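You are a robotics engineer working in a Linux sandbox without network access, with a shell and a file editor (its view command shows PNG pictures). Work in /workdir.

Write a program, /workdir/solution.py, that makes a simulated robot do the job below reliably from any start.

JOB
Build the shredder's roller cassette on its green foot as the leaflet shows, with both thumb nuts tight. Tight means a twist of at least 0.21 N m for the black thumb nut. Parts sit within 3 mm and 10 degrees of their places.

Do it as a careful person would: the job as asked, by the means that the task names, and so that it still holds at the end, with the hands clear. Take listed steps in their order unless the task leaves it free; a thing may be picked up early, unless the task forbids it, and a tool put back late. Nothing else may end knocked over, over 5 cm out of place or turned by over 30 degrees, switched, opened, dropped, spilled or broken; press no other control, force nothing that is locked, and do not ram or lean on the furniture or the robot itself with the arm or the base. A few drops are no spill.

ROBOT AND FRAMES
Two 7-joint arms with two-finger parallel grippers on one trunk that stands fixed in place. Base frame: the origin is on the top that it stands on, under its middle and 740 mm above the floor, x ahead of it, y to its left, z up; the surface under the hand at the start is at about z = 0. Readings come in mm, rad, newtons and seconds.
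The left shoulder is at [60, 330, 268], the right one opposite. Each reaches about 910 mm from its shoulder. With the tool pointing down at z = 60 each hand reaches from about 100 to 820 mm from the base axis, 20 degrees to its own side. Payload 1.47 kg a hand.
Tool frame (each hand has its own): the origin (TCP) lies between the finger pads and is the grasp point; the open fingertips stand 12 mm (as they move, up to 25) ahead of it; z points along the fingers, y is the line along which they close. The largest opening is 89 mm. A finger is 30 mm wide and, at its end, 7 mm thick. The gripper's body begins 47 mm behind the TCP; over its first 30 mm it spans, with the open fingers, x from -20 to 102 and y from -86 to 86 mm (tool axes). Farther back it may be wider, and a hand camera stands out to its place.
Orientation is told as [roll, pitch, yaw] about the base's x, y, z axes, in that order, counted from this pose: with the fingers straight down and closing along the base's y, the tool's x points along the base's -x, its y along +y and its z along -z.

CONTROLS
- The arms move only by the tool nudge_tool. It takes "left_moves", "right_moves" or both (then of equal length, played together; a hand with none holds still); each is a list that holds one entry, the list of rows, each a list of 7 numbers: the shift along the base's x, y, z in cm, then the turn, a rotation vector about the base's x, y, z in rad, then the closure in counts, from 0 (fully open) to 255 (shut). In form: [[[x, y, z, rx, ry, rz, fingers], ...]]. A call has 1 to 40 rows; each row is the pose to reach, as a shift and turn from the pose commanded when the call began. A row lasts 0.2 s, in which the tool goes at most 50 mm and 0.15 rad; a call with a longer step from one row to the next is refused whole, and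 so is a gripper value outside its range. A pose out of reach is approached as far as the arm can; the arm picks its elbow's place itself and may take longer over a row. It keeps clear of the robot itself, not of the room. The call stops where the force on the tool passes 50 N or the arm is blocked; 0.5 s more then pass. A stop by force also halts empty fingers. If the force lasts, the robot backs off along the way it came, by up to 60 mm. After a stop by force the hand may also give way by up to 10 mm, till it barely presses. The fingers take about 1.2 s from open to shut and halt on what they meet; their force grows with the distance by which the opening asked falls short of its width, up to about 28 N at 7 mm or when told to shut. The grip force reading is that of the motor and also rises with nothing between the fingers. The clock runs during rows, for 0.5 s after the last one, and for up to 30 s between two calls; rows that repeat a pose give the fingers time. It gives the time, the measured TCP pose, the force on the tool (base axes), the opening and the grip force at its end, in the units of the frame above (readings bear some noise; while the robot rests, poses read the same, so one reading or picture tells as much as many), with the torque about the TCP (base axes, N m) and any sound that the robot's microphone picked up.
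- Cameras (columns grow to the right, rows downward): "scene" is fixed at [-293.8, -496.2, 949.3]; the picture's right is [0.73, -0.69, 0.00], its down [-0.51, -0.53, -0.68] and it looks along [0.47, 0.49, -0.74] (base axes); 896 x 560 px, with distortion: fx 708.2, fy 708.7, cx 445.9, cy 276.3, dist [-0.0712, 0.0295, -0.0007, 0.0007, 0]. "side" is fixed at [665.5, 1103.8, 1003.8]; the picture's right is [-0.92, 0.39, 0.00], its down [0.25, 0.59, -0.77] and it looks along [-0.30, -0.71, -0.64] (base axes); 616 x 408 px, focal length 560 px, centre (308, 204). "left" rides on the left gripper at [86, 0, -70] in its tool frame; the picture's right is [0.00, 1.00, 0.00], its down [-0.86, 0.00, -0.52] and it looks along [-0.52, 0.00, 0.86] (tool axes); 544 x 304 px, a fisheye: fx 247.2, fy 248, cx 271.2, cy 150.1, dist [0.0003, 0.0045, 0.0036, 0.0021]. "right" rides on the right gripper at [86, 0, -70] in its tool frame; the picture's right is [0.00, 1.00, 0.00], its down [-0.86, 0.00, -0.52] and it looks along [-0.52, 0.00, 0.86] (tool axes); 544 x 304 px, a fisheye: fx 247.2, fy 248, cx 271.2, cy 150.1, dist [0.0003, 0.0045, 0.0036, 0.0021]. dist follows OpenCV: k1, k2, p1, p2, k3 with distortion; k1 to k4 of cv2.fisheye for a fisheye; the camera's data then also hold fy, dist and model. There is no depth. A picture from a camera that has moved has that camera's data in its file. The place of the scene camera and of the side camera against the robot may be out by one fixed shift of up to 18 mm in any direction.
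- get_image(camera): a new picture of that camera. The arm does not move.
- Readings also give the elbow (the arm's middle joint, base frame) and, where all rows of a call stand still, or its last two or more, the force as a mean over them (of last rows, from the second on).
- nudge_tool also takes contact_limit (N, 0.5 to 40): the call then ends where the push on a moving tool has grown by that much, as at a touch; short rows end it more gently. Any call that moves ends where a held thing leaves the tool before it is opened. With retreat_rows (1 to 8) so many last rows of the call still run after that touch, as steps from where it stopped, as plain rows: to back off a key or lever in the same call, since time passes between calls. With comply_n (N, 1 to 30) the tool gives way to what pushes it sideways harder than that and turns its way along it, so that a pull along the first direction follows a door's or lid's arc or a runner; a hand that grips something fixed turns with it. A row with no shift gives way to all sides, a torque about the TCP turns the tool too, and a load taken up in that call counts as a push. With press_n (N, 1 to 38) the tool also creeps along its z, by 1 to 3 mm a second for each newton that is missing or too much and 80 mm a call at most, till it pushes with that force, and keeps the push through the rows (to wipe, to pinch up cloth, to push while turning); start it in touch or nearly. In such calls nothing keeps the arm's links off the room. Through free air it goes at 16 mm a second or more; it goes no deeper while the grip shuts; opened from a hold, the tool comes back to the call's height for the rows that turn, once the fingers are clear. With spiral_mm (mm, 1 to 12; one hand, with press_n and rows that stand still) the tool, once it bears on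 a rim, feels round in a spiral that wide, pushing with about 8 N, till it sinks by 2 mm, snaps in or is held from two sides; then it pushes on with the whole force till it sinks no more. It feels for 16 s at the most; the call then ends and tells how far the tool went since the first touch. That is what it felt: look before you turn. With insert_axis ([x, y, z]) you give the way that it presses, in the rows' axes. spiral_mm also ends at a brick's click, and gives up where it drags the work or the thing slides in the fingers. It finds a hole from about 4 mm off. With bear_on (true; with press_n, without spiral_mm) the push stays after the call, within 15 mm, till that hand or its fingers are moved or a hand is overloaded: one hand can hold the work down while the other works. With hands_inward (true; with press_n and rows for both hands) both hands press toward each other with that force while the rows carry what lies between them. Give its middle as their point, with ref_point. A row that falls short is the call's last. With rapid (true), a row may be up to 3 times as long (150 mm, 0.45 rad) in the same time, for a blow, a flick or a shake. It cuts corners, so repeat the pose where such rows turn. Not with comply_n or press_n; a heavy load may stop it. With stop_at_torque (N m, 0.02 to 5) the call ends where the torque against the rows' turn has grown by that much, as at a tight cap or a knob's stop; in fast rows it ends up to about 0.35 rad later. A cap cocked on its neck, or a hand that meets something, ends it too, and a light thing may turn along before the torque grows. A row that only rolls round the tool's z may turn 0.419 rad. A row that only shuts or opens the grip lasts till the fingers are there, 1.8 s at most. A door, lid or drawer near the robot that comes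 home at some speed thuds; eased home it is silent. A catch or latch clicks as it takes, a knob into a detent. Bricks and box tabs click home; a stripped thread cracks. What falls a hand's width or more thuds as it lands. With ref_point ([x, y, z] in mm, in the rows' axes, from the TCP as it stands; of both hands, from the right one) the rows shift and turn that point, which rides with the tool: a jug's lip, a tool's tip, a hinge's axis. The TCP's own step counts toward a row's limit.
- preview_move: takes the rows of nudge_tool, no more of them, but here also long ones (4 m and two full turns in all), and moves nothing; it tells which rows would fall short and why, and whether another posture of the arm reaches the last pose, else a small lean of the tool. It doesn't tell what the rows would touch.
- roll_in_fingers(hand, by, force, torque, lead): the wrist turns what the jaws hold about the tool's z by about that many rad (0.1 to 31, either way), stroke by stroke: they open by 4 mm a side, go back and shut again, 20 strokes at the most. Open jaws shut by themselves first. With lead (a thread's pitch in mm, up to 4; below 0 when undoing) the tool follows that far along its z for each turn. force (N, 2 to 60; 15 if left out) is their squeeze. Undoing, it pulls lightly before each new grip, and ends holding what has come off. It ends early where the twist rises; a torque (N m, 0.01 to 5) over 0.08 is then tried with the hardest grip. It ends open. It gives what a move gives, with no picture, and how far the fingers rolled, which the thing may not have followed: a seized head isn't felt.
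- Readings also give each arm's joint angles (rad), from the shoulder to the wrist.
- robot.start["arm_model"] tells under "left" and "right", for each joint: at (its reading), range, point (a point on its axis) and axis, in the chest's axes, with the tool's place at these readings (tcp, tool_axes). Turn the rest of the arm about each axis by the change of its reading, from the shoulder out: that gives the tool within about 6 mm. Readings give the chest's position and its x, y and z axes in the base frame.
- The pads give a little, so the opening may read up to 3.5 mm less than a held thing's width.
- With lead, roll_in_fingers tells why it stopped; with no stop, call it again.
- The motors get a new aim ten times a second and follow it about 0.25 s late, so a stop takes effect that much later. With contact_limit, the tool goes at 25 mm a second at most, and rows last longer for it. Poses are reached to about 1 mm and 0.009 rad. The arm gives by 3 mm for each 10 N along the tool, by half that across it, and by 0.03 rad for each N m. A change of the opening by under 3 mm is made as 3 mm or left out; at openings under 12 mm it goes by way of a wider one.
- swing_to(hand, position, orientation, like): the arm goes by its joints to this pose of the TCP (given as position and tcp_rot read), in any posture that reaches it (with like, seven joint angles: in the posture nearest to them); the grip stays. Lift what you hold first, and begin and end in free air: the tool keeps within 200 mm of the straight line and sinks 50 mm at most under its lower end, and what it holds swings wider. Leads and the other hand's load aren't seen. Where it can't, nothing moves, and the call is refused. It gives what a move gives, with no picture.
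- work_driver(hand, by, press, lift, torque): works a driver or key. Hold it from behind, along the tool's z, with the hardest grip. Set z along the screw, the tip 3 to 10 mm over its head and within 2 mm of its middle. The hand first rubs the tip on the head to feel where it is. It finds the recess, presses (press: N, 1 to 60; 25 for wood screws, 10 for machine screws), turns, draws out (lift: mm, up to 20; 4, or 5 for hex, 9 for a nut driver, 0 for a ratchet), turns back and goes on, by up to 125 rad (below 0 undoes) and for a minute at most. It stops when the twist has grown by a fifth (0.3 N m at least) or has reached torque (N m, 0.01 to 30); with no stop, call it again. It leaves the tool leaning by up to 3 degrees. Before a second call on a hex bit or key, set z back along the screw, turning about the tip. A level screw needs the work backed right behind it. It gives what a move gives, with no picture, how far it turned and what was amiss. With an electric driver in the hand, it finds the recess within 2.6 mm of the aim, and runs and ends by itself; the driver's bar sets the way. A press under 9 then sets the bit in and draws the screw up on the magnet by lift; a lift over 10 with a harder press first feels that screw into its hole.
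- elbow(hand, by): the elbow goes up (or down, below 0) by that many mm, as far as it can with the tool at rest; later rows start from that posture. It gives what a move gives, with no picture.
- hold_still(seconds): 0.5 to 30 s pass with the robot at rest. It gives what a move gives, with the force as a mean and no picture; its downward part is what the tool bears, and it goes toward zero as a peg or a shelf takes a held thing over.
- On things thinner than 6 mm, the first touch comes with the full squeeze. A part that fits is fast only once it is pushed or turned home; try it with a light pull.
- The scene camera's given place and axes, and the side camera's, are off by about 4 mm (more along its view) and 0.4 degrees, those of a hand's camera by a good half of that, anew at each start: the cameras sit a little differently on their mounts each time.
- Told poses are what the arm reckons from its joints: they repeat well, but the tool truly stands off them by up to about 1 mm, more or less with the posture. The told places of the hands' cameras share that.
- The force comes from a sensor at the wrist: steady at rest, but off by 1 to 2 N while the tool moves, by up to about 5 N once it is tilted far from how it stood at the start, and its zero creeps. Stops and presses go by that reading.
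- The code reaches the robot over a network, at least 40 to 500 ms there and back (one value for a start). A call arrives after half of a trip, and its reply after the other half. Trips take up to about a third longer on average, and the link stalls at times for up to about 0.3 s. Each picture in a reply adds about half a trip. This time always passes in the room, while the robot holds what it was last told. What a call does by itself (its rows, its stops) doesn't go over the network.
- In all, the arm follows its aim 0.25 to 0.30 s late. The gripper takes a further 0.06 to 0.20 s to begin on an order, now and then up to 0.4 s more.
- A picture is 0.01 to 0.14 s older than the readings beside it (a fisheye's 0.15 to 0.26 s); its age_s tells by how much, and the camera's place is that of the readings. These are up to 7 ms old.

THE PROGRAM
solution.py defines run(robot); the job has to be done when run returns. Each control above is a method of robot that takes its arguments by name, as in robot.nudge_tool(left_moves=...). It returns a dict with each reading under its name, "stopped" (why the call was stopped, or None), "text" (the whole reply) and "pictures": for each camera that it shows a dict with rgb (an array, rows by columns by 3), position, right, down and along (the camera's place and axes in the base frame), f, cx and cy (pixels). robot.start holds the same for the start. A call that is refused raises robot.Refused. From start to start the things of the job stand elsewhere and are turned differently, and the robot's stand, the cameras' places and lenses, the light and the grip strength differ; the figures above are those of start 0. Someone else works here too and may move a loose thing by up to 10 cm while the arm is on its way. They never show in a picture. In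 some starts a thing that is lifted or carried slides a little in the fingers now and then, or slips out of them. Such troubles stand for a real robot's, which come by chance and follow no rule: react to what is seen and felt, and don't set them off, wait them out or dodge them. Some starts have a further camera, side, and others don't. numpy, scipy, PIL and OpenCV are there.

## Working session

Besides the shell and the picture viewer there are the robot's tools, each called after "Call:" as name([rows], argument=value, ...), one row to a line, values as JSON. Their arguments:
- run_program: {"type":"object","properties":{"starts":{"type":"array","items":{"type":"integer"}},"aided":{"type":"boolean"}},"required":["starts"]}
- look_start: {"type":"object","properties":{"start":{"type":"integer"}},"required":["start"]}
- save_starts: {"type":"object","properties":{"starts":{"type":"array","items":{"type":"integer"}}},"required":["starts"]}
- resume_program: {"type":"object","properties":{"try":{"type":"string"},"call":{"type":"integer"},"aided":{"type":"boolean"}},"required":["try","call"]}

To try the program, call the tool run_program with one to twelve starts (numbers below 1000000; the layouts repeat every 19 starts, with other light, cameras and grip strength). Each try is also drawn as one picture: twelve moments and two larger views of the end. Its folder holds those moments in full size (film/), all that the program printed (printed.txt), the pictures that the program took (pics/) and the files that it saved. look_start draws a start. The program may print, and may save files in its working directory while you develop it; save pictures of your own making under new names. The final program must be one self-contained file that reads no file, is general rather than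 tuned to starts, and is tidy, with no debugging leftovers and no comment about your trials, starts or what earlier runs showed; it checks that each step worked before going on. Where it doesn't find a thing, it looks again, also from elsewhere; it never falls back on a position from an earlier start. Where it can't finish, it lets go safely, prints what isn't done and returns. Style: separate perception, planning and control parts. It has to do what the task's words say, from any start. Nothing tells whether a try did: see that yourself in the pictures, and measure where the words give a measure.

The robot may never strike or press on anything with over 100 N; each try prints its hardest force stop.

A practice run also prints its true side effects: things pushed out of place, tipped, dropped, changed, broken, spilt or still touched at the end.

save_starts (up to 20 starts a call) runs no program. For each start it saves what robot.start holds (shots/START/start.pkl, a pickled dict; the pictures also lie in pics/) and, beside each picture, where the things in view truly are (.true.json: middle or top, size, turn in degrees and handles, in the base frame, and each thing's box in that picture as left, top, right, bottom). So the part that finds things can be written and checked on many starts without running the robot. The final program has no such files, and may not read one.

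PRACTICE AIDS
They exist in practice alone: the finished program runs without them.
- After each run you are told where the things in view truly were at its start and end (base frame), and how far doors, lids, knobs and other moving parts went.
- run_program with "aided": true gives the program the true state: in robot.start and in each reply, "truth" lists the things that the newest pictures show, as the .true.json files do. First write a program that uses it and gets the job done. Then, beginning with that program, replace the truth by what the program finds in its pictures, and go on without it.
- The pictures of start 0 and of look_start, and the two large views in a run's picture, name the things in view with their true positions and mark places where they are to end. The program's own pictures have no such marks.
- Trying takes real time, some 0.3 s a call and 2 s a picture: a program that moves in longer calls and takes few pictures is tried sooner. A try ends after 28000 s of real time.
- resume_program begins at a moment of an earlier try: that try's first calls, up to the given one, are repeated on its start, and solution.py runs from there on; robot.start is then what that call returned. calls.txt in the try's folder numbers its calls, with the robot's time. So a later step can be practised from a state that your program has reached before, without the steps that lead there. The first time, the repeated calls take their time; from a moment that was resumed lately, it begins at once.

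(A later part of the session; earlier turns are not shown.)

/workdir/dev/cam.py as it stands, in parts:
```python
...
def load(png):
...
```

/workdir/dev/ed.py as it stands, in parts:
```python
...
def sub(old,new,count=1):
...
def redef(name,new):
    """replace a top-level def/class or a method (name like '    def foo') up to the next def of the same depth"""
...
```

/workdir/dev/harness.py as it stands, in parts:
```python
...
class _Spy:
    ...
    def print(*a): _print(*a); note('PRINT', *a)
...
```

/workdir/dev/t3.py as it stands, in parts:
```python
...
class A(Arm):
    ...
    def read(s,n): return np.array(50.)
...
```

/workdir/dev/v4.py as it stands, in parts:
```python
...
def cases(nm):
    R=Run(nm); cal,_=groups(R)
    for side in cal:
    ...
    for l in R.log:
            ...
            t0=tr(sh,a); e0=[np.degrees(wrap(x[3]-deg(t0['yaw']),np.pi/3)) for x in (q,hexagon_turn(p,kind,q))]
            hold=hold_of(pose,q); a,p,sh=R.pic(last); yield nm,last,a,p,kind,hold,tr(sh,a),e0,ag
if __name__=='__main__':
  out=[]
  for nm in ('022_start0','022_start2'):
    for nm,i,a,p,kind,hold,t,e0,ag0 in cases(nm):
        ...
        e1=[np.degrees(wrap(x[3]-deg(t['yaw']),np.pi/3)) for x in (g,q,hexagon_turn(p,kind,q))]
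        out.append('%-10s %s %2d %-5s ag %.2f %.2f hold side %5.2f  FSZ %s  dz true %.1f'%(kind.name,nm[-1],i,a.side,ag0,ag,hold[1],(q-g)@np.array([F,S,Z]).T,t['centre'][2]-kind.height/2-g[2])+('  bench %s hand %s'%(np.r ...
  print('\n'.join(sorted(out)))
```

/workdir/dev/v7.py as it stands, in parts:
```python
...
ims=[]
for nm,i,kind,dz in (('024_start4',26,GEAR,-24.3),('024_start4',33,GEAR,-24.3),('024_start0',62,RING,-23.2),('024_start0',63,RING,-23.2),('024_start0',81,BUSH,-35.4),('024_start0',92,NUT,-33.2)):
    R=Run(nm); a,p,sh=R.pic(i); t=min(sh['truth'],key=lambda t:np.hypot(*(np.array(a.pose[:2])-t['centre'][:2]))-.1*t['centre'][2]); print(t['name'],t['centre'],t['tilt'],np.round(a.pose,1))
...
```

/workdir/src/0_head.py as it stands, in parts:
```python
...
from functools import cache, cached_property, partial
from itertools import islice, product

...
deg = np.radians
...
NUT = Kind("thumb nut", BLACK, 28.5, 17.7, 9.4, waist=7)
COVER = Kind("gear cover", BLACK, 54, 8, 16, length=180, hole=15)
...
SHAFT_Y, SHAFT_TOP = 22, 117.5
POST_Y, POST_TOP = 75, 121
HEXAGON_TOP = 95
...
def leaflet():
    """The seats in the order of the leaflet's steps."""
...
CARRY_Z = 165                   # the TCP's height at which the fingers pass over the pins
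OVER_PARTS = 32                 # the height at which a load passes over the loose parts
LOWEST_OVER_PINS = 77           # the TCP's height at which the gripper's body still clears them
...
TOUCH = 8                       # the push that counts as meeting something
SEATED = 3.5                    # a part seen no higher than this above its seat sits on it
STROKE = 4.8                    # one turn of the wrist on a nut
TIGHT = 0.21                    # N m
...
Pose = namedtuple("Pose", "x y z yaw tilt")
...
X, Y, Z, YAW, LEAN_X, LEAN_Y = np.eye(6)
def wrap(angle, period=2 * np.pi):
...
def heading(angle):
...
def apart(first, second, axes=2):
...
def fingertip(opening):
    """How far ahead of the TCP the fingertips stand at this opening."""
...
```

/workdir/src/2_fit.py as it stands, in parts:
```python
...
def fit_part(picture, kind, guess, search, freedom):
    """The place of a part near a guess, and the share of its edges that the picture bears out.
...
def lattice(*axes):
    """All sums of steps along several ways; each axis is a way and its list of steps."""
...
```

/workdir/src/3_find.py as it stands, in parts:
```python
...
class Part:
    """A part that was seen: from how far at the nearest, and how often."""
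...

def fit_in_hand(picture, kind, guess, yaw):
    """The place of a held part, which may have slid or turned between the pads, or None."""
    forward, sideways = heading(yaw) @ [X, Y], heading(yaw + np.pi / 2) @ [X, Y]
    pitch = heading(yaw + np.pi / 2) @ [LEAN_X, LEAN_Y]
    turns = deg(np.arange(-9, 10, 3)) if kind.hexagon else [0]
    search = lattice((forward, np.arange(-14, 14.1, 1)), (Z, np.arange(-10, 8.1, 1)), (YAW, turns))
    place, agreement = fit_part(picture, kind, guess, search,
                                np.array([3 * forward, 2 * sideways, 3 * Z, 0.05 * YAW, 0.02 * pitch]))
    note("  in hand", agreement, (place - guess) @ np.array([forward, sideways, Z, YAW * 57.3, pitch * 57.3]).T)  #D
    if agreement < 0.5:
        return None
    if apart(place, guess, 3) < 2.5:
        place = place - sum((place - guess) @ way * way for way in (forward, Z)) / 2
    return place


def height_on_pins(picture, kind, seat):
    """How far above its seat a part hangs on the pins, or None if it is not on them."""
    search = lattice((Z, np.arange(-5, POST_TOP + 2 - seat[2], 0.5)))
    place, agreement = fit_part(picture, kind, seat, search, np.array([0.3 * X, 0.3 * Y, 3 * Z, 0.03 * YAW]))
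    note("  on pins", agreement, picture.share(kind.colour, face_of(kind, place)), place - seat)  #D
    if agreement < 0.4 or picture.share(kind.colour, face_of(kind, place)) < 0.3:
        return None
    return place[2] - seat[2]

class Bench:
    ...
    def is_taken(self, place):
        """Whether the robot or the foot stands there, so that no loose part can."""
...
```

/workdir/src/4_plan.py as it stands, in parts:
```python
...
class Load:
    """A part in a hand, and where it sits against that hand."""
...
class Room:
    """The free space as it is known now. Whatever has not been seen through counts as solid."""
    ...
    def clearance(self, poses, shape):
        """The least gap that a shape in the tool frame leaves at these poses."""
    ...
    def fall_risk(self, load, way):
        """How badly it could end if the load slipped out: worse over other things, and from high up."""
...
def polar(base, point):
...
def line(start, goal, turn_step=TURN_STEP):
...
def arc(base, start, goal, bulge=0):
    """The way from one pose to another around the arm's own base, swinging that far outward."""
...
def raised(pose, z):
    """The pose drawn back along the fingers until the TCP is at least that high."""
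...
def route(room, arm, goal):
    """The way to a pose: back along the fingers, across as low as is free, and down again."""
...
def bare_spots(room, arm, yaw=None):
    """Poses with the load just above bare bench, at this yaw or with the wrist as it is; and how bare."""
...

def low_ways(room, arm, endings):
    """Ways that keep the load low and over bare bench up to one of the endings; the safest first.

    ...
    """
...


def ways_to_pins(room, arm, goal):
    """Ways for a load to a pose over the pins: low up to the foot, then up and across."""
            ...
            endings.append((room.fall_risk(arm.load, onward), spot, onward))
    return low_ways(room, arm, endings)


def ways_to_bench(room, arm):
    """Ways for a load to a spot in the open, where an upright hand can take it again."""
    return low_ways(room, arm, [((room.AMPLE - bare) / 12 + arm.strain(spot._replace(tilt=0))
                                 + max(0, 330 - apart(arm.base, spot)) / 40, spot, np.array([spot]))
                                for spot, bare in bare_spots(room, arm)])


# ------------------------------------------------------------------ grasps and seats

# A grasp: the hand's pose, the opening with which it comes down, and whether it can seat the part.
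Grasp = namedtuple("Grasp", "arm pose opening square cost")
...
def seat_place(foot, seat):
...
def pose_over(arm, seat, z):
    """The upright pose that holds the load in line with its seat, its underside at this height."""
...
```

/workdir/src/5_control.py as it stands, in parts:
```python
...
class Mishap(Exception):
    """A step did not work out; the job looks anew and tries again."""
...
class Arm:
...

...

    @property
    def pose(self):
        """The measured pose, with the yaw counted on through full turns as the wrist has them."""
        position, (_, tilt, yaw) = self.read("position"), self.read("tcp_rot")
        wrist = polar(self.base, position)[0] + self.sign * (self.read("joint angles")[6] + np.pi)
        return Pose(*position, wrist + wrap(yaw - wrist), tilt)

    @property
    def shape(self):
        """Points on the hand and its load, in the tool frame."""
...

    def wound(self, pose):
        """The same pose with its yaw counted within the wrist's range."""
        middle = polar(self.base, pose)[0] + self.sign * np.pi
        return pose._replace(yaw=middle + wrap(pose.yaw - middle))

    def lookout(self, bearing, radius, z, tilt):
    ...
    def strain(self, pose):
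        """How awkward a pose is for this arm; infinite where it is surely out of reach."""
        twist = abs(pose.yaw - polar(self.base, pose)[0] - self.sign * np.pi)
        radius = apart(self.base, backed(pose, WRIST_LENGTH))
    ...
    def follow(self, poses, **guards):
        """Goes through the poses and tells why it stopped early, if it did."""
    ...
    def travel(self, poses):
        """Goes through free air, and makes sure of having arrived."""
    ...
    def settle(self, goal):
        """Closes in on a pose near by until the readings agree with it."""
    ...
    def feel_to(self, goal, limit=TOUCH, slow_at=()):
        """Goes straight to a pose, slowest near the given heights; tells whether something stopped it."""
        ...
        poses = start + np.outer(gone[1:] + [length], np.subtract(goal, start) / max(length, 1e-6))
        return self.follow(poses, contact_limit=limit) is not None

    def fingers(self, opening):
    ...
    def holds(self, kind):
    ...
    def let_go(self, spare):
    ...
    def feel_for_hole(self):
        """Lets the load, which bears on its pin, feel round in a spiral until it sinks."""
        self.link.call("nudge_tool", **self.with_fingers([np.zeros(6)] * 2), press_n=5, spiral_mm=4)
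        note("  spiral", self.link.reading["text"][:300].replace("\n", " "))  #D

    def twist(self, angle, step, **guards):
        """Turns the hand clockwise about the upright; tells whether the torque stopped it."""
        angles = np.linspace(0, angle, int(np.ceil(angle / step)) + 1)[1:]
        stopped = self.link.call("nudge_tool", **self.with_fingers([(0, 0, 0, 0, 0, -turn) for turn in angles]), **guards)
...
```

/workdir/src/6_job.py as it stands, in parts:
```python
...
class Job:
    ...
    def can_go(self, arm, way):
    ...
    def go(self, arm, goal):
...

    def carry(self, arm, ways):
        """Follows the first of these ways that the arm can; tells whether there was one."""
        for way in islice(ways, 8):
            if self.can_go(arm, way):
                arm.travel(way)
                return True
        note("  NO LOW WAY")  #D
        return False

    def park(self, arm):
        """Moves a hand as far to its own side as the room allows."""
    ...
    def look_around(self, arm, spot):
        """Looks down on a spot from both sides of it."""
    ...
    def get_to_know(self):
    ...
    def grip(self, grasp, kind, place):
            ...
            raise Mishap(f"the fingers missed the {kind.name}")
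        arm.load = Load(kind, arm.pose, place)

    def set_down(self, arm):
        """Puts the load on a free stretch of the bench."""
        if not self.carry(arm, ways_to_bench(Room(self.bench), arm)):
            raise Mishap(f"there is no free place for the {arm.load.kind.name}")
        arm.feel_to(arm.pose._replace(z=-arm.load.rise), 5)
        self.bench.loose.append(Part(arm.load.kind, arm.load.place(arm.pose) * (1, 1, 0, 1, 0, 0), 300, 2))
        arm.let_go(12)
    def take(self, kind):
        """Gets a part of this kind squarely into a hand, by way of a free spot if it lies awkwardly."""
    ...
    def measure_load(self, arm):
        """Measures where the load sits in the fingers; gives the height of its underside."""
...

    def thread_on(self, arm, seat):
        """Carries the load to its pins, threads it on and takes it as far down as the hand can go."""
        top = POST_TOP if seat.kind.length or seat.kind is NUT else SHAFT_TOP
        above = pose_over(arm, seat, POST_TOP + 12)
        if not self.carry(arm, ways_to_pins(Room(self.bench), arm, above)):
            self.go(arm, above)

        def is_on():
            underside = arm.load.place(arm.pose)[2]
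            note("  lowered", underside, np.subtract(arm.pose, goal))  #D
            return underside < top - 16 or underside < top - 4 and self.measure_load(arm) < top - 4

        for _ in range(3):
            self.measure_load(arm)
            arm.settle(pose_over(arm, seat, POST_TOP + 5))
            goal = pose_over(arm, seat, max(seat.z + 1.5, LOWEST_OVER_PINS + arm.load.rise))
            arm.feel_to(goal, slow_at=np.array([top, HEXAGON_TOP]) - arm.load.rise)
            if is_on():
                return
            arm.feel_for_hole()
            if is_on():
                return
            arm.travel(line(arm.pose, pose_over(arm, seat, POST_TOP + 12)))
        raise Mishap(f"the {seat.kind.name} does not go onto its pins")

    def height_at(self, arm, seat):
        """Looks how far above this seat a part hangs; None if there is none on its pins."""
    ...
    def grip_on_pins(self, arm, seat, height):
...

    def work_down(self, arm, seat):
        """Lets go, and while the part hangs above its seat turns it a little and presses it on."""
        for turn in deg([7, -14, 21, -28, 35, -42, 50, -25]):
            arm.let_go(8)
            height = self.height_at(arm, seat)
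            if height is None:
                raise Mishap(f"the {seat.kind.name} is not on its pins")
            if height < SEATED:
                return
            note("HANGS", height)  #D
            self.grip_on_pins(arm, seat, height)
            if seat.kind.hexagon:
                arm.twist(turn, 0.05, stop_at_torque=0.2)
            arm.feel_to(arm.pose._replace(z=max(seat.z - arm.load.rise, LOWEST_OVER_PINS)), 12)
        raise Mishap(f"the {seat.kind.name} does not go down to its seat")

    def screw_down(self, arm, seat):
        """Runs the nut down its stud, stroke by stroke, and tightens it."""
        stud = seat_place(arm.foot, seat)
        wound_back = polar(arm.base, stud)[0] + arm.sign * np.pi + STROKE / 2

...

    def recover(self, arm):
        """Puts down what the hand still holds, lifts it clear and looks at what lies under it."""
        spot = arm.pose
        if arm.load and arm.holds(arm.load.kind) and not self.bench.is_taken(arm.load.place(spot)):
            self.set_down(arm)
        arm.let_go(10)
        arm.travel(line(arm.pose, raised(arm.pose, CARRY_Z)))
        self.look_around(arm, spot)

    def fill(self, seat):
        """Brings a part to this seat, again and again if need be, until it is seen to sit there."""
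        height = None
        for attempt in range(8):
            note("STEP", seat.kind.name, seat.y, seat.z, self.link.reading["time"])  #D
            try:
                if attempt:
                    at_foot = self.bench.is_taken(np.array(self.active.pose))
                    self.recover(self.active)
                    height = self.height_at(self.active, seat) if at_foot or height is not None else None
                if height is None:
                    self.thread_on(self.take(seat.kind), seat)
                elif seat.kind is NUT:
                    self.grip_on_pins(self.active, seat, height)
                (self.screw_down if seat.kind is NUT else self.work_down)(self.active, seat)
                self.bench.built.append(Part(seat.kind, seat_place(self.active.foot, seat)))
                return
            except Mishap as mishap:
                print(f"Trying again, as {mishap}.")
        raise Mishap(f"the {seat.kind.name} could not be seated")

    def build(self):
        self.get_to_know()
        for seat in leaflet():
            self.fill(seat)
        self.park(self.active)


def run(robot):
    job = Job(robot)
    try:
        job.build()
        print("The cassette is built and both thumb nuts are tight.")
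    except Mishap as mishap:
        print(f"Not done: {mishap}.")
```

View /workdir/tmp/a.png

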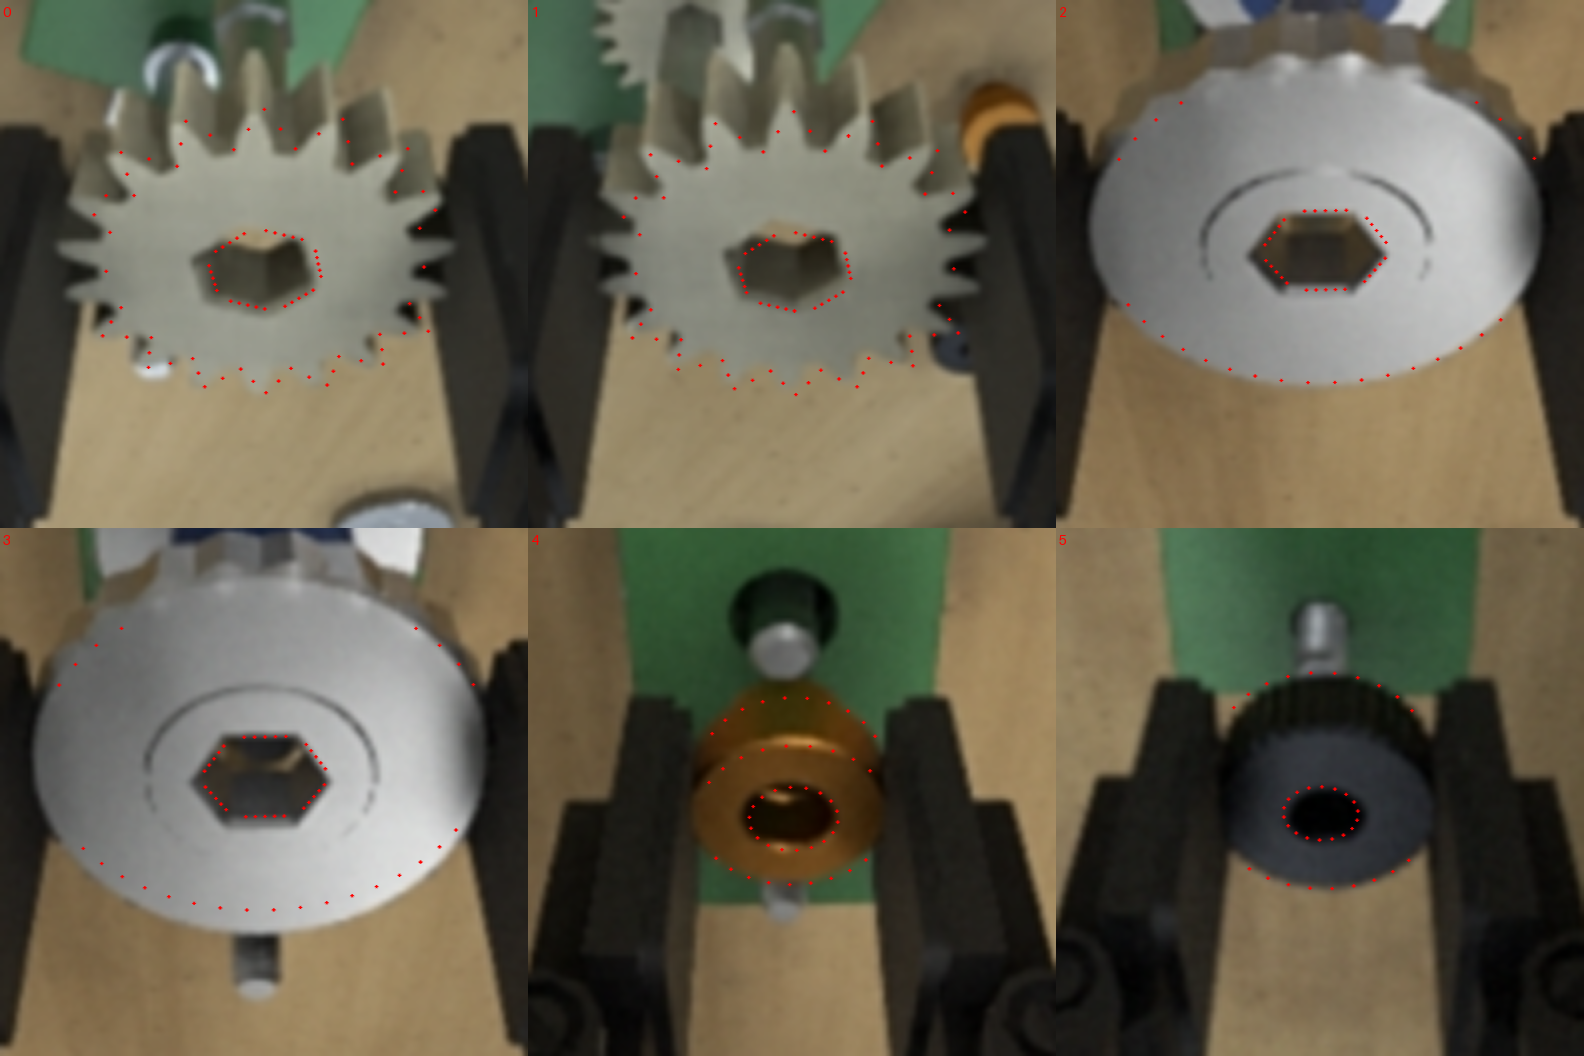

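```bash
cd /workdir/dev && python3 - <<'EOF'
from ed import *
redef('def fit_in_hand','''
def fit_in_hand(picture, kind, guess, yaw):
    """The place of a held part, or None. The part may have slid or tipped between the pads.

    One picture tells little about the distance, so the plainest account of it is preferred.
    """
    forward, sideways = heading(yaw) @ [X, Y], heading(yaw + np.pi / 2) @ [X, Y]
    pitch = heading(yaw + np.pi / 2) @ [LEAN_X, LEAN_Y]
    across, along = (forward + Z) / 2, (forward - Z) / 2
    slack = [(sideways, (-1.2, 0, 1.2)), (YAW, deg([-4, 0, 4]) if kind.hexagon else [0])]
    accounts = [(0, [(across, (-1.2, 0, 1.2))]),
                (0.08, [(Z, np.arange(-11, 9))]),
                (0.08, [(forward, np.arange(-14, 15))]),
                (0.16, [(Z, np.arange(-10, 9)), (forward, np.arange(-10, 11, 2))]),
                (0.16, [(Z, np.arange(-8, 9)), (pitch, deg(np.arange(-15, 16, 3)))])]
    fits = []
    for doubt, moves in accounts:
        place, agreement = fit_part(picture, kind, guess, lattice(*slack, *moves),
                                    np.array([2 * across, 0.25 * along, sideways, 0.05 * YAW, 0.01 * pitch]))
        fits.append((agreement - doubt, place))
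    merit, place = max(fits, key=lambda fit: fit[0])
    note("  in hand", np.array([fit[0] for fit in fits]), (place - guess) @ np.array([forward, sideways, Z, YAW * 57.3, pitch * 57.3]).T)  #D
    return place if merit > 0.35 else None
''')
sub('''        arm.load = Load(kind, arm.pose, place)

    def set_down''','''        arm.load = Load(kind, arm.pose, place)
        arm.load.aside = 0

    def set_down''')
redef('def low_ways','''
def hauls(room, arm, endings):
    """Ways for the load through one of the endings; first those that keep it low and over bare bench.

    An ending is a cost, a spot and the way on from that spot.
    """
    start = raised(arm.pose, OVER_PARTS - arm.load.rise)
    endings = sorted(endings, key=lambda ending: ending[0] + apart(ending[1], start) / 150)[:30]
    options = []
    for (cost, spot, onward), bulge in product(endings, (0, -45, 45, -90, 90)):
        across = arc(arm.base, start, spot, bulge)
        if max(arm.strain(Pose(*pose)) for pose in across[::3]) < arm.strain(start) + 3:
            options.append((cost + room.fall_risk(arm.load, across), across, onward))
    margin = min(6, room.clearance([start], arm.shape) - 1)
    low = (np.vstack([line(arm.pose, start), across, onward])
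           for _, across, onward in sorted(options, key=lambda option: option[0])[:60]
           if room.clearance([*across, *onward[:-3]], arm.shape) > margin)
    goals = (Pose(*onward[-1]) for _, _, onward in endings)
    high = (route(room, arm, goal) for goal in goals if room.clearance([goal], arm.shape) > 6)
    return chain(islice(low, 8), islice(high, 8))
''')
sub("return low_ways(room, arm, endings)","return hauls(room, arm, endings)")
redef('def ways_to_bench','''
def ways_to_bench(room, arm):
    """Ways for a load to a spot in the open, where an upright hand can take it again."""
    endings = []
    for spot, bare in bare_spots(room, arm):
        above = spot._replace(z=max(spot.z, arm.pose.z))
        cost = (room.AMPLE - bare) / 12 + arm.strain(spot._replace(tilt=0)) + max(0, 330 - apart(arm.base, spot)) / 40
        endings.append((cost, above, line(above, spot)))
    return hauls(room, arm, endings)
''')
sub("from itertools import islice, product","from itertools import chain, islice, product")
redef('    def carry','''
    def carry(self, arm, ways):
        """Follows the first of these ways that the arm can."""
        for way in ways:
            if self.can_go(arm, way):
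                note("  carry", len(way), way[len(way) // 3, 2])  #D
                return arm.travel(way)
        raise Mishap(f"there is no way for the {arm.load.kind.name}")
''')
sub('''        if not self.carry(arm, ways_to_bench(Room(self.bench), arm)):
            raise Mishap(f"there is no free place for the {arm.load.kind.name}")
        arm.feel_to(arm.pose._replace(z=-arm.load.rise), 5)
''','''        self.carry(arm, ways_to_bench(Room(self.bench), arm))
        arm.feel_to(arm.pose._replace(z=-arm.load.rise - 3), 4)
''')
redef('    def thread_on','''
    def thread_on(self, arm, seat):
        """Carries the load to its pins and threads it on."""
        top = POST_TOP if seat.kind.length or seat.kind is NUT else SHAFT_TOP
        self.carry(arm, ways_to_pins(Room(self.bench), arm, pose_over(arm, seat, POST_TOP + 12)))
        for _ in range(3):
            self.measure_load(arm)
            arm.settle(pose_over(arm, seat, POST_TOP + 5))
            if not arm.feel_to(pose_over(arm, seat, top - 9), TOUCH / 2, slow_at=[top - arm.load.rise]):
                return
            note("  at top", arm.underside)  #D
            if arm.underside > top - 5:
                arm.feel_for_hole()
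            if arm.underside < top - 16 or arm.underside < top - 4 and self.measure_load(arm) < top - 4:
                return
            arm.travel(line(arm.pose, pose_over(arm, seat, POST_TOP + 12)))
        raise Mishap(f"the {seat.kind.name} does not go onto its pins")

    def lead_down(self, arm, seat):
        """Takes the load down its pins as far as the hand can go. The cover would jam if let go early."""
        goal = arm.pose._replace(z=max(seat.z + 1 - arm.load.rise, LOWEST_OVER_PINS))
        if arm.pose.z > goal.z and arm.feel_to(goal, slow_at=[HEXAGON_TOP - arm.load.rise]) and seat.kind is COVER:
            arm.feel_for_hole()
        note("  lowered", arm.underside, np.subtract(arm.pose, goal))  #D
''')
redef('    def work_down','''
    def work_down(self, arm, seat):
        """Lets the load down; while it hangs above its seat, grips it anew, turns it a little and goes on."""
        for turn in deg([7, -14, 21, -28, 35, -42, 50, -25]):
            if arm.load:
                self.lead_down(arm, seat)
                arm.let_go(8)
            height = self.height_at(arm, seat)
            if height is None:
                raise Mishap(f"the {seat.kind.name} is not on its pins")
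            if height < SEATED:
                return
            note("HANGS", height)  #D
            self.grip_on_pins(arm, seat, height)
            if seat.kind.hexagon:
                arm.twist(turn, 0.05)
            else:
                arm.feel_for_hole()
        raise Mishap(f"the {seat.kind.name} does not go down to its seat")
''')
redef('    def screw_down','''
    def wind_back(self, arm, seat, angle):
        """Lets go of the nut, turns the wrist to this angle before the middle of its range and grips again."""
        stud = seat_place(arm.foot, seat)
        arm.let_go(10)
        goal = Pose(*stud[:2], max(arm.pose.z, seat.z + 4 + fingertip(NUT.width)), arm.middle_yaw(stud) + angle, 0)
        arm.travel(line(arm.pose, goal, turn_step=0.38))
        arm.settle(goal)
        unloaded = arm.read("torque")[2]
        arm.fingers(0)
        if not arm.holds(NUT):
            raise Mishap("the thumb nut left its stud")
        return unloaded

    def screw_down(self, arm, seat):
        """Runs the held nut down its stud, stroke by stroke, until it meets the end plate."""
        arm.fingers(0)
        for _ in range(16):
            home = arm.twist(arm.pose.yaw - arm.middle_yaw(arm.pose) + STROKE / 2, 0.2, press_n=3, stop_at_torque=0.1)
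            note("  stroke", home, arm.pose.z)  #D
            if home:
                return
            self.wind_back(arm, seat, STROKE / 2)
        raise Mishap("the thumb nut does not run down")

    def tighten(self, arm, seat):
        """Turns the nut on in small steps and reads the twist that it bears at rest after each."""
        most = 0
        for _ in range(3):
            unloaded = self.wind_back(arm, seat, 1)
            seen = []  #D
            for _ in range(24):
                arm.twist(0.045, 0.045)
                most = max(most, arm.read("torque")[2] - unloaded)
                seen.append(arm.read("torque")[2] - unloaded)  #D
                if most > TIGHT + 0.09:
                    break
            note("  twist", unloaded, np.array(seen), arm.read("gripper_force"))  #D
            if most > TIGHT + 0.04:
                break
        arm.let_go(10)
        height = self.height_at(arm, seat)
        if most < TIGHT + 0.01 or height is None or height > SEATED:
            raise Mishap("the thumb nut is not tight on the end plate")
        print(f"A thumb nut is tightened to {most:.2f} N m.")
''')
redef('    def recover','''
    def recover(self, arm):
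        """Puts down what the hand still holds, lifts it clear and looks at what lies under it."""
        spot = arm.pose
        if arm.load and arm.holds(arm.load.kind) and arm.load.kind is not NUT or False:
            pass
''')
redef('    def recover','''
    def come_clear(self, arm):
        """Lifts the hand clear. What it holds stays on the pins if it is on them, or else goes on the bench."""
        if arm.load and arm.holds(arm.load.kind):
            if not self.bench.is_taken(np.array(arm.pose)):
                self.set_down(arm)
            elif arm.underside > SHAFT_TOP - 2:
                arm.travel(line(arm.pose, raised(arm.pose, POST_TOP + 14 - arm.load.rise)))
                self.set_down(arm)
        arm.let_go(10)
        arm.travel(line(arm.pose, raised(arm.pose, CARRY_Z)))
''')
redef('    def fill','''
    def fill(self, seat):
        """Brings a part to this seat, again and again if need be, until it is seen to sit there."""
        for attempt in range(8):
            note("STEP", seat.kind.name, seat.y, seat.z, self.link.reading["time"])  #D
            try:
                height = self.take_stock(self.active, seat) if attempt else None
                if height is None:
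                    self.thread_on(self.take(seat.kind), seat)
                elif seat.kind is NUT:
                    self.grip_on_pins(self.active, seat, height)
                if seat.kind is NUT:
                    self.screw_down(self.active, seat)
                    self.tighten(self.active, seat)
                else:
                    self.work_down(self.active, seat)
                self.bench.built.append(Part(seat.kind, seat_place(self.active.foot, seat)))
                return
            except Mishap as mishap:
                print(f"Trying again, as {mishap}.")
        raise Mishap(f"the {seat.kind.name} could not be seated")
''')
sub('''    def fill(self, seat):''','''    def take_stock(self, arm, seat):
        """After a mishap: looks at where it happened, and tells how high a part hangs above the seat, if any."""
        spot = arm.pose
        self.come_clear(arm)
        self.look_around(arm, spot)
        return self.height_at(arm, seat)

    def fill(self, seat):''')
sub('''        middle = polar(self.base, pose)[0] + self.sign * np.pi
        return pose._replace(yaw=middle + wrap(pose.yaw - middle))
''','''        middle = self.middle_yaw(pose)
        return pose._replace(yaw=middle + wrap(pose.yaw - middle))
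''')
sub('''    def wound(self, pose):''','''    @property
    def underside(self):
        return self.pose.z + self.load.rise

    def middle_yaw(self, point):
        """The yaw over this point with the wrist in the middle of its range."""
        return polar(self.base, point)[0] + self.sign * np.pi

    def wound(self, pose):''')
sub("twist = abs(pose.yaw - polar(self.base, pose)[0] - self.sign * np.pi)","twist = abs(pose.yaw - self.middle_yaw(pose))")
sub('''        wrist = polar(self.base, position)[0] + self.sign * (self.read("joint angles")[6] + np.pi)
''','''        wrist = self.middle_yaw(position) + self.sign * self.read("joint angles")[6]
''')
sub("int(np.ceil(angle / step))","int(np.ceil(abs(angle) / step))")
sub('''    def build(self):
        self.get_to_know()
        for seat in leaflet():
            self.fill(seat)
        self.park(self.active)
''','''    def build(self):
        self.get_to_know()
        for seat in leaflet():
            self.fill(seat)

    def stand_down(self):
        """Leaves both hands empty and clear of the work."""
        for step in (self.come_clear, self.park):
            try:
                step(self.active)
            except Mishap as mishap:
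                print(f"The {self.active.side} hand may not be clear, as {mishap}.")
''')
sub('''        print(f"Not done: {mishap}.")''','''        missing = [seat.kind.name for seat in leaflet()[len(job.bench.built):]]
        print(f"Not done, as {mishap}. Still to be fitted: {', '.join(missing)}.")
    job.stand_down()''')
sub('''        note("  spiral", self.link.reading["text"][:300].replace("\\n", " "))  #D
''','''        note("  spiral", self.underside, self.read("contact_force"))  #D
''')
sub('''        return self.follow(poses, contact_limit=limit) is not None
''','''        stopped = self.follow(poses, contact_limit=limit)
        if stopped and self.load and not self.holds(self.load.kind):
            raise Mishap(f"the {self.load.kind.name} left the fingers")
        return stopped is not None
''')
EOF
cat > v8.py <<'EOF'
from v4 import *
import io
out=[]
def note(*a): out[-1]+=' '+' '.join(map(str,a[1:]))
for nm in ('022_start0','022_start2','024_start0','024_start4','024_start7'):
    for nm,i,a,p,kind,hold,t,e0,ag0 in cases(nm):
        hold.aside=0; g=hold.place(a.pose); out.append('%-10s %s %2d %-5s'%(kind.name,nm[1:3]+nm[-1],i,a.side))
        fit_in_hand.__globals__['note']=note
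        q=fit_in_hand(p,kind,g,a.pose.yaw); out[-1]+=' dz %.1f'%(t['centre'][2]-kind.height/2-g[2])+(' yaw err %.1f'%np.degrees(wrap(q[3]-deg(t['yaw']),np.pi/3)) if kind.hexagon else '')
        fit_in_hand.__globals__['note']=lambda *a:0
print('\n'.join(re.sub(' +',' ',o) for o in sorted(out)))
EOF
sed -i 's/hold=hold_of(pose,q)/hold=Load(kind,pose,q)/' v4.py; python3 v8.py
```

```text
bush 240 81 left [0.75 0.67 0.67 0.59 0.64] [ 0.18 -0.62 0.19 -0. -0.02] dz 0.6
bush 240 84 left [0.8 0.72 0.72 0.64 0.64] [ 0.04 -0.17 0.06 -0. -0.13] dz 0.0
end plate 220 83 right [0.91 0.73 0.81 0.65 0.65] [-0.64 1.2 -0.44 0.57 -0.5 ] dz 0.0
end plate 240 78 right [0.84 0.76 0.76 0.68 0.68] [-0.1 1.29 -0.18 -0.33 0.18] dz -0.3
gear 220 25 left [0.76 0.66 0.67 0.57 0.58] [ 0.69 -0.34 0.64 0.21 0.19] dz -0.2 yaw err 0.1
gear 220 29 left [0.28 0.64 0.43 0.54 0.56] [-0.21 -0.85 5.76 -0.46 0.29] dz 5.1 yaw err -0.9
gear 222 27 left [0.78 0.73 0.74 0.65 0.65] [ 0.61 -0.22 0.59 0.52 -0.06] dz -0.6 yaw err 0.1
gear 222 31 left [0.89 0.79 0.76 0.65 0.71] [ 0.44 -0.78 0.41 -0.4 0.18] dz 0.3 yaw err -0.2
gear 240 25 left [0.75 0.67 0.67 0.59 0.59] [ 0.08 -0.33 0.05 0.08 0.17] dz 0.1 yaw err -0.2
gear 240 29 left [0.72 0.64 0.64 0.56 0.56] [ 0.3 -0.65 0.28 0.06 -0.08] dz 0.0 yaw err -0.5
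gear 244 26 left [0.74 0.66 0.66 0.58 0.58] [ 0.12 -1.24 0.1 -0.7 0.34] dz 0.1 yaw err -0.2
gear 244 33 left [0.76 0.68 0.68 0.6 0.6 ] [-0.07 -1.01 -0.07 -0.16 0.13] dz 0.3 yaw err -0.6
gear 247 20 left [0.67 0.59 0.59 0.51 0.51] [-0.13 -0.27 -0.12 -0.09 0.09] dz 0.0 yaw err -0.1
gear 247 23 left [0.75 0.66 0.67 0.58 0.58] [ 0.27 0.15 0.26 -0.03 0.04] dz 0.5 yaw err -0.0
gear cover 220 32 left [0.65 0.61 0.57 0.53 0.53] [ 0.29 -0.52 0.39 0.15 -0.43] dz 0.7
gear cover 222 34 right [0.67 0.59 0.59 0.51 0.51] [ 0.21 1.01 0.04 -0.1 -0.11] dz -0.3
gear cover 240 35 right [0.81 0.73 0.73 0.65 0.65] [ 0.17 1.09 0.02 -0.15 -0.05] dz 0.3
gear cover 244 36 right [0.83 0.59 0.57 0.49 0.51] [-0.6 0.61 -0.46 0.56 0.11] dz -113.0
gear cover 247 29 left [0.67 0.48 0.59 0.4 0.4 ] [-0.11 0.02 -0.11 -0.15 0.18] dz 0.2
ring 220 36 left [0.69 0.64 0.62 0.54 0.56] [ 0.8 -0.99 0.78 -2. 0.26] dz 0.2 yaw err -2.2
ring 220 43 left [0.77 0.68 0.69 0.6 0.6 ] [ 0.76 -0.72 0.74 1. 0.33] dz -0.3 yaw err 0.9
ring 220 50 left [0.75 0.67 0.67 0.59 0.59] [ 0.05 -0.15 0.04 -0.44 0.1 ] dz 0.0 yaw err -0.2
ring 220 69 left [0.75 0.59 0.67 0.59 0.59] [ 0.81 -0.55 0.78 -2.4 0.24] dz 0.6 yaw err -2.1
ring 220 76 left [0.74 0.67 0.52 0.59 0.59] [ 0.43 -0.39 0.43 0.44 0.08] dz 0.5 yaw err 1.7
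ring 222 37 left [0.84 0.75 0.77 0.57 0.67] [ 0.4 -0.62 0.41 0.27 0.02] dz -0.4 yaw err 0.5
ring 222 43 left [0.2 0.73 0.3 0.65 0.65] [ 0.25 -0.88 -6.76 -0.95 0.07] dz -7.0 yaw err 0.4
ring 222 49 left [0.85 0.81 0.77 0.73 0.73] [ 0.46 -0.51 0.46 -0.82 0.07] dz 0.5 yaw err -1.1
ring 222 55 left [0.84 0.76 0.76 0.68 0.68] [-0.11 -0.26 -0.12 0.87 0.27] dz -0.4 yaw err -1.3
ring 240 38 left [0.8 0.72 0.72 0.64 0.64] [-0.05 -0.51 -0.05 1.49 0.02] dz 0.1 yaw err 0.5
ring 240 44 left [0.77 0.69 0.69 0.61 0.61] [ 0.01 -0.31 -0.01 -0.23 0.07] dz -0.3 yaw err -0.3
ring 240 50 left [0.73 0.65 0.65 0.57 0.57] [ 0.12 -0.44 0.11 -0.14 -0.04] dz -0.5 yaw err -1.3
ring 240 56 left [0.78 0.59 0.7 0.51 0.51] [ 0.57 -0.93 0.56 1.51 0.12] dz 0.2 yaw err 0.5
ring 240 62 left [0.8 0.72 0.72 0.64 0.64] [ 0.04 -1.13 0.05 -0.19 -0.02] dz -0.1 yaw err -1.1
ring 247 32 left [0.96 0.88 0.88 0.8 0.8 ] [ 0.13 -0.04 0.12 0.21 0.14] dz 0.6 yaw err 0.2
ring 247 38 left [0.8 0.72 0.72 0.64 0.64] [-0.14 -0.06 -0.13 -0.72 0.01] dz 0.6 yaw err -0.6
spacer 220 39 left [0.86 0.78 0.78 0.7 0.7 ] [ 0.09 -0.23 0.08 0. -0.02] dz 0.7
spacer 220 47 right [0.73 0.69 0.67 0.61 0.61] [-0.42 1.16 -0.42 -0. -0.15] dz 0.3
spacer 220 53 right [0.27 0.65 0.51 0.57 0.57] [-0.13 0.69 -4.14 0. 0.01] dz -3.5
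spacer 220 72 left [0.77 0.67 0.77 0.73 0.59] [ 0.45 -0.34 0.43 0. -0.04] dz 0.4
spacer 220 80 right [0.81 0.73 0.73 0.5 0.65] [ 0.08 0.46 0.08 0. -0.01] dz -0.2
spacer 222 40 left [0.78 0.79 0.7 0.67 0.71] [ 0.24 -0.74 -0.76 -0. -0.11] dz 0.3
spacer 222 46 left [0.83 0.75 0.75 0.63 0.67] [ 0.17 -1.18 0.15 0. -0.05] dz -0.1
spacer 222 52 right [0.77 0.69 0.69 0.59 0.61] [ 0.33 1.21 0.32 0. -0.2 ] dz 0.1
spacer 222 58 right [0.74 0.68 0.64 0.47 0.6 ] [-0.75 1.31 -0.76 0. 0.02] dz 0.1
spacer 240 41 left [0.77 0.69 0.69 0.61 0.61] [-0.07 0.02 -0.08 0. -0.09] dz -0.2
spacer 240 47 right [0.76 0.68 0.68 0.59 0.6 ] [ 0.14 1.63 0.13 0. -0.01] dz 0.1
spacer 240 53 right [0.69 0.61 0.61 0.63 0.53] [ 0.06 1.11 0.05 0. -0.11] dz -0.3
spacer 240 59 left [0.62 0.54 0.54 0.46 0.46] [ 0.02 -0.25 0.01 -0. -0.2 ] dz 0.1
spacer 240 75 right [0.9 0.82 0.78 0.71 0.74] [0.34 1.14 0.32 0. 0.06] dz 0.6
spacer 247 35 left [0.74 0.66 0.66 0.65 0.58] [0.05 0.16 0.02 0. 0.08] dz 0.2
thumb nut 240 87 right [0.86 0.78 0.76 0.49 0.79] [0.22 1.11 0.21 0. 0.17] dz -35.8
thumb nut 240 92 right [0.95 0.87 0.87 0.51 0.81] [-0.2 0.8 -0.21 0. 0.13] dz -36.0
```

```bash
cd /workdir && wc -l src/*.py && ls runs dev
```

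```text
  145 src/0_head.py
  123 src/1_picture.py
  167 src/2_fit.py
  208 src/3_find.py
  238 src/4_plan.py
  181 src/5_control.py
  378 src/6_job.py
 1440 total
dev:
ba.py
ba2.py
build.py
cam.py
dbg.py
ed.py
fit.py
fitfoot.py
harness.py
lg.sh
lib.py
mont.py
s1.py
s2.py
show.py
t1.py
t2.py
t3.py
v1.py
v2.py
v3.py
v4.py
v5.py
v6.py
v7.py
v8.py
x1.py
x2.py
x3.py
x4.py
x5.py
x6.py
x7.py
x8.py
x9.py
x_cal.py
xh.py
xlib.py

runs:
002_start0
003_start0
004_start0
005_start0
006_start0
007_start0
008_start0
009_start0
010_start0
011_start0
012_start0
013_start0
014_start0
015_start0
016_start0
017_start0
018_start0
019_start11
019_start15
019_start7
020_start1
020_start10
020_start11
020_start12
020_start15
020_start16
020_start17
020_start2
020_start4
020_start7
021_start2
022_start0
022_start2
022_start4
023_start12
023_start15
023_start7
024_start0
024_start4
024_start7
```

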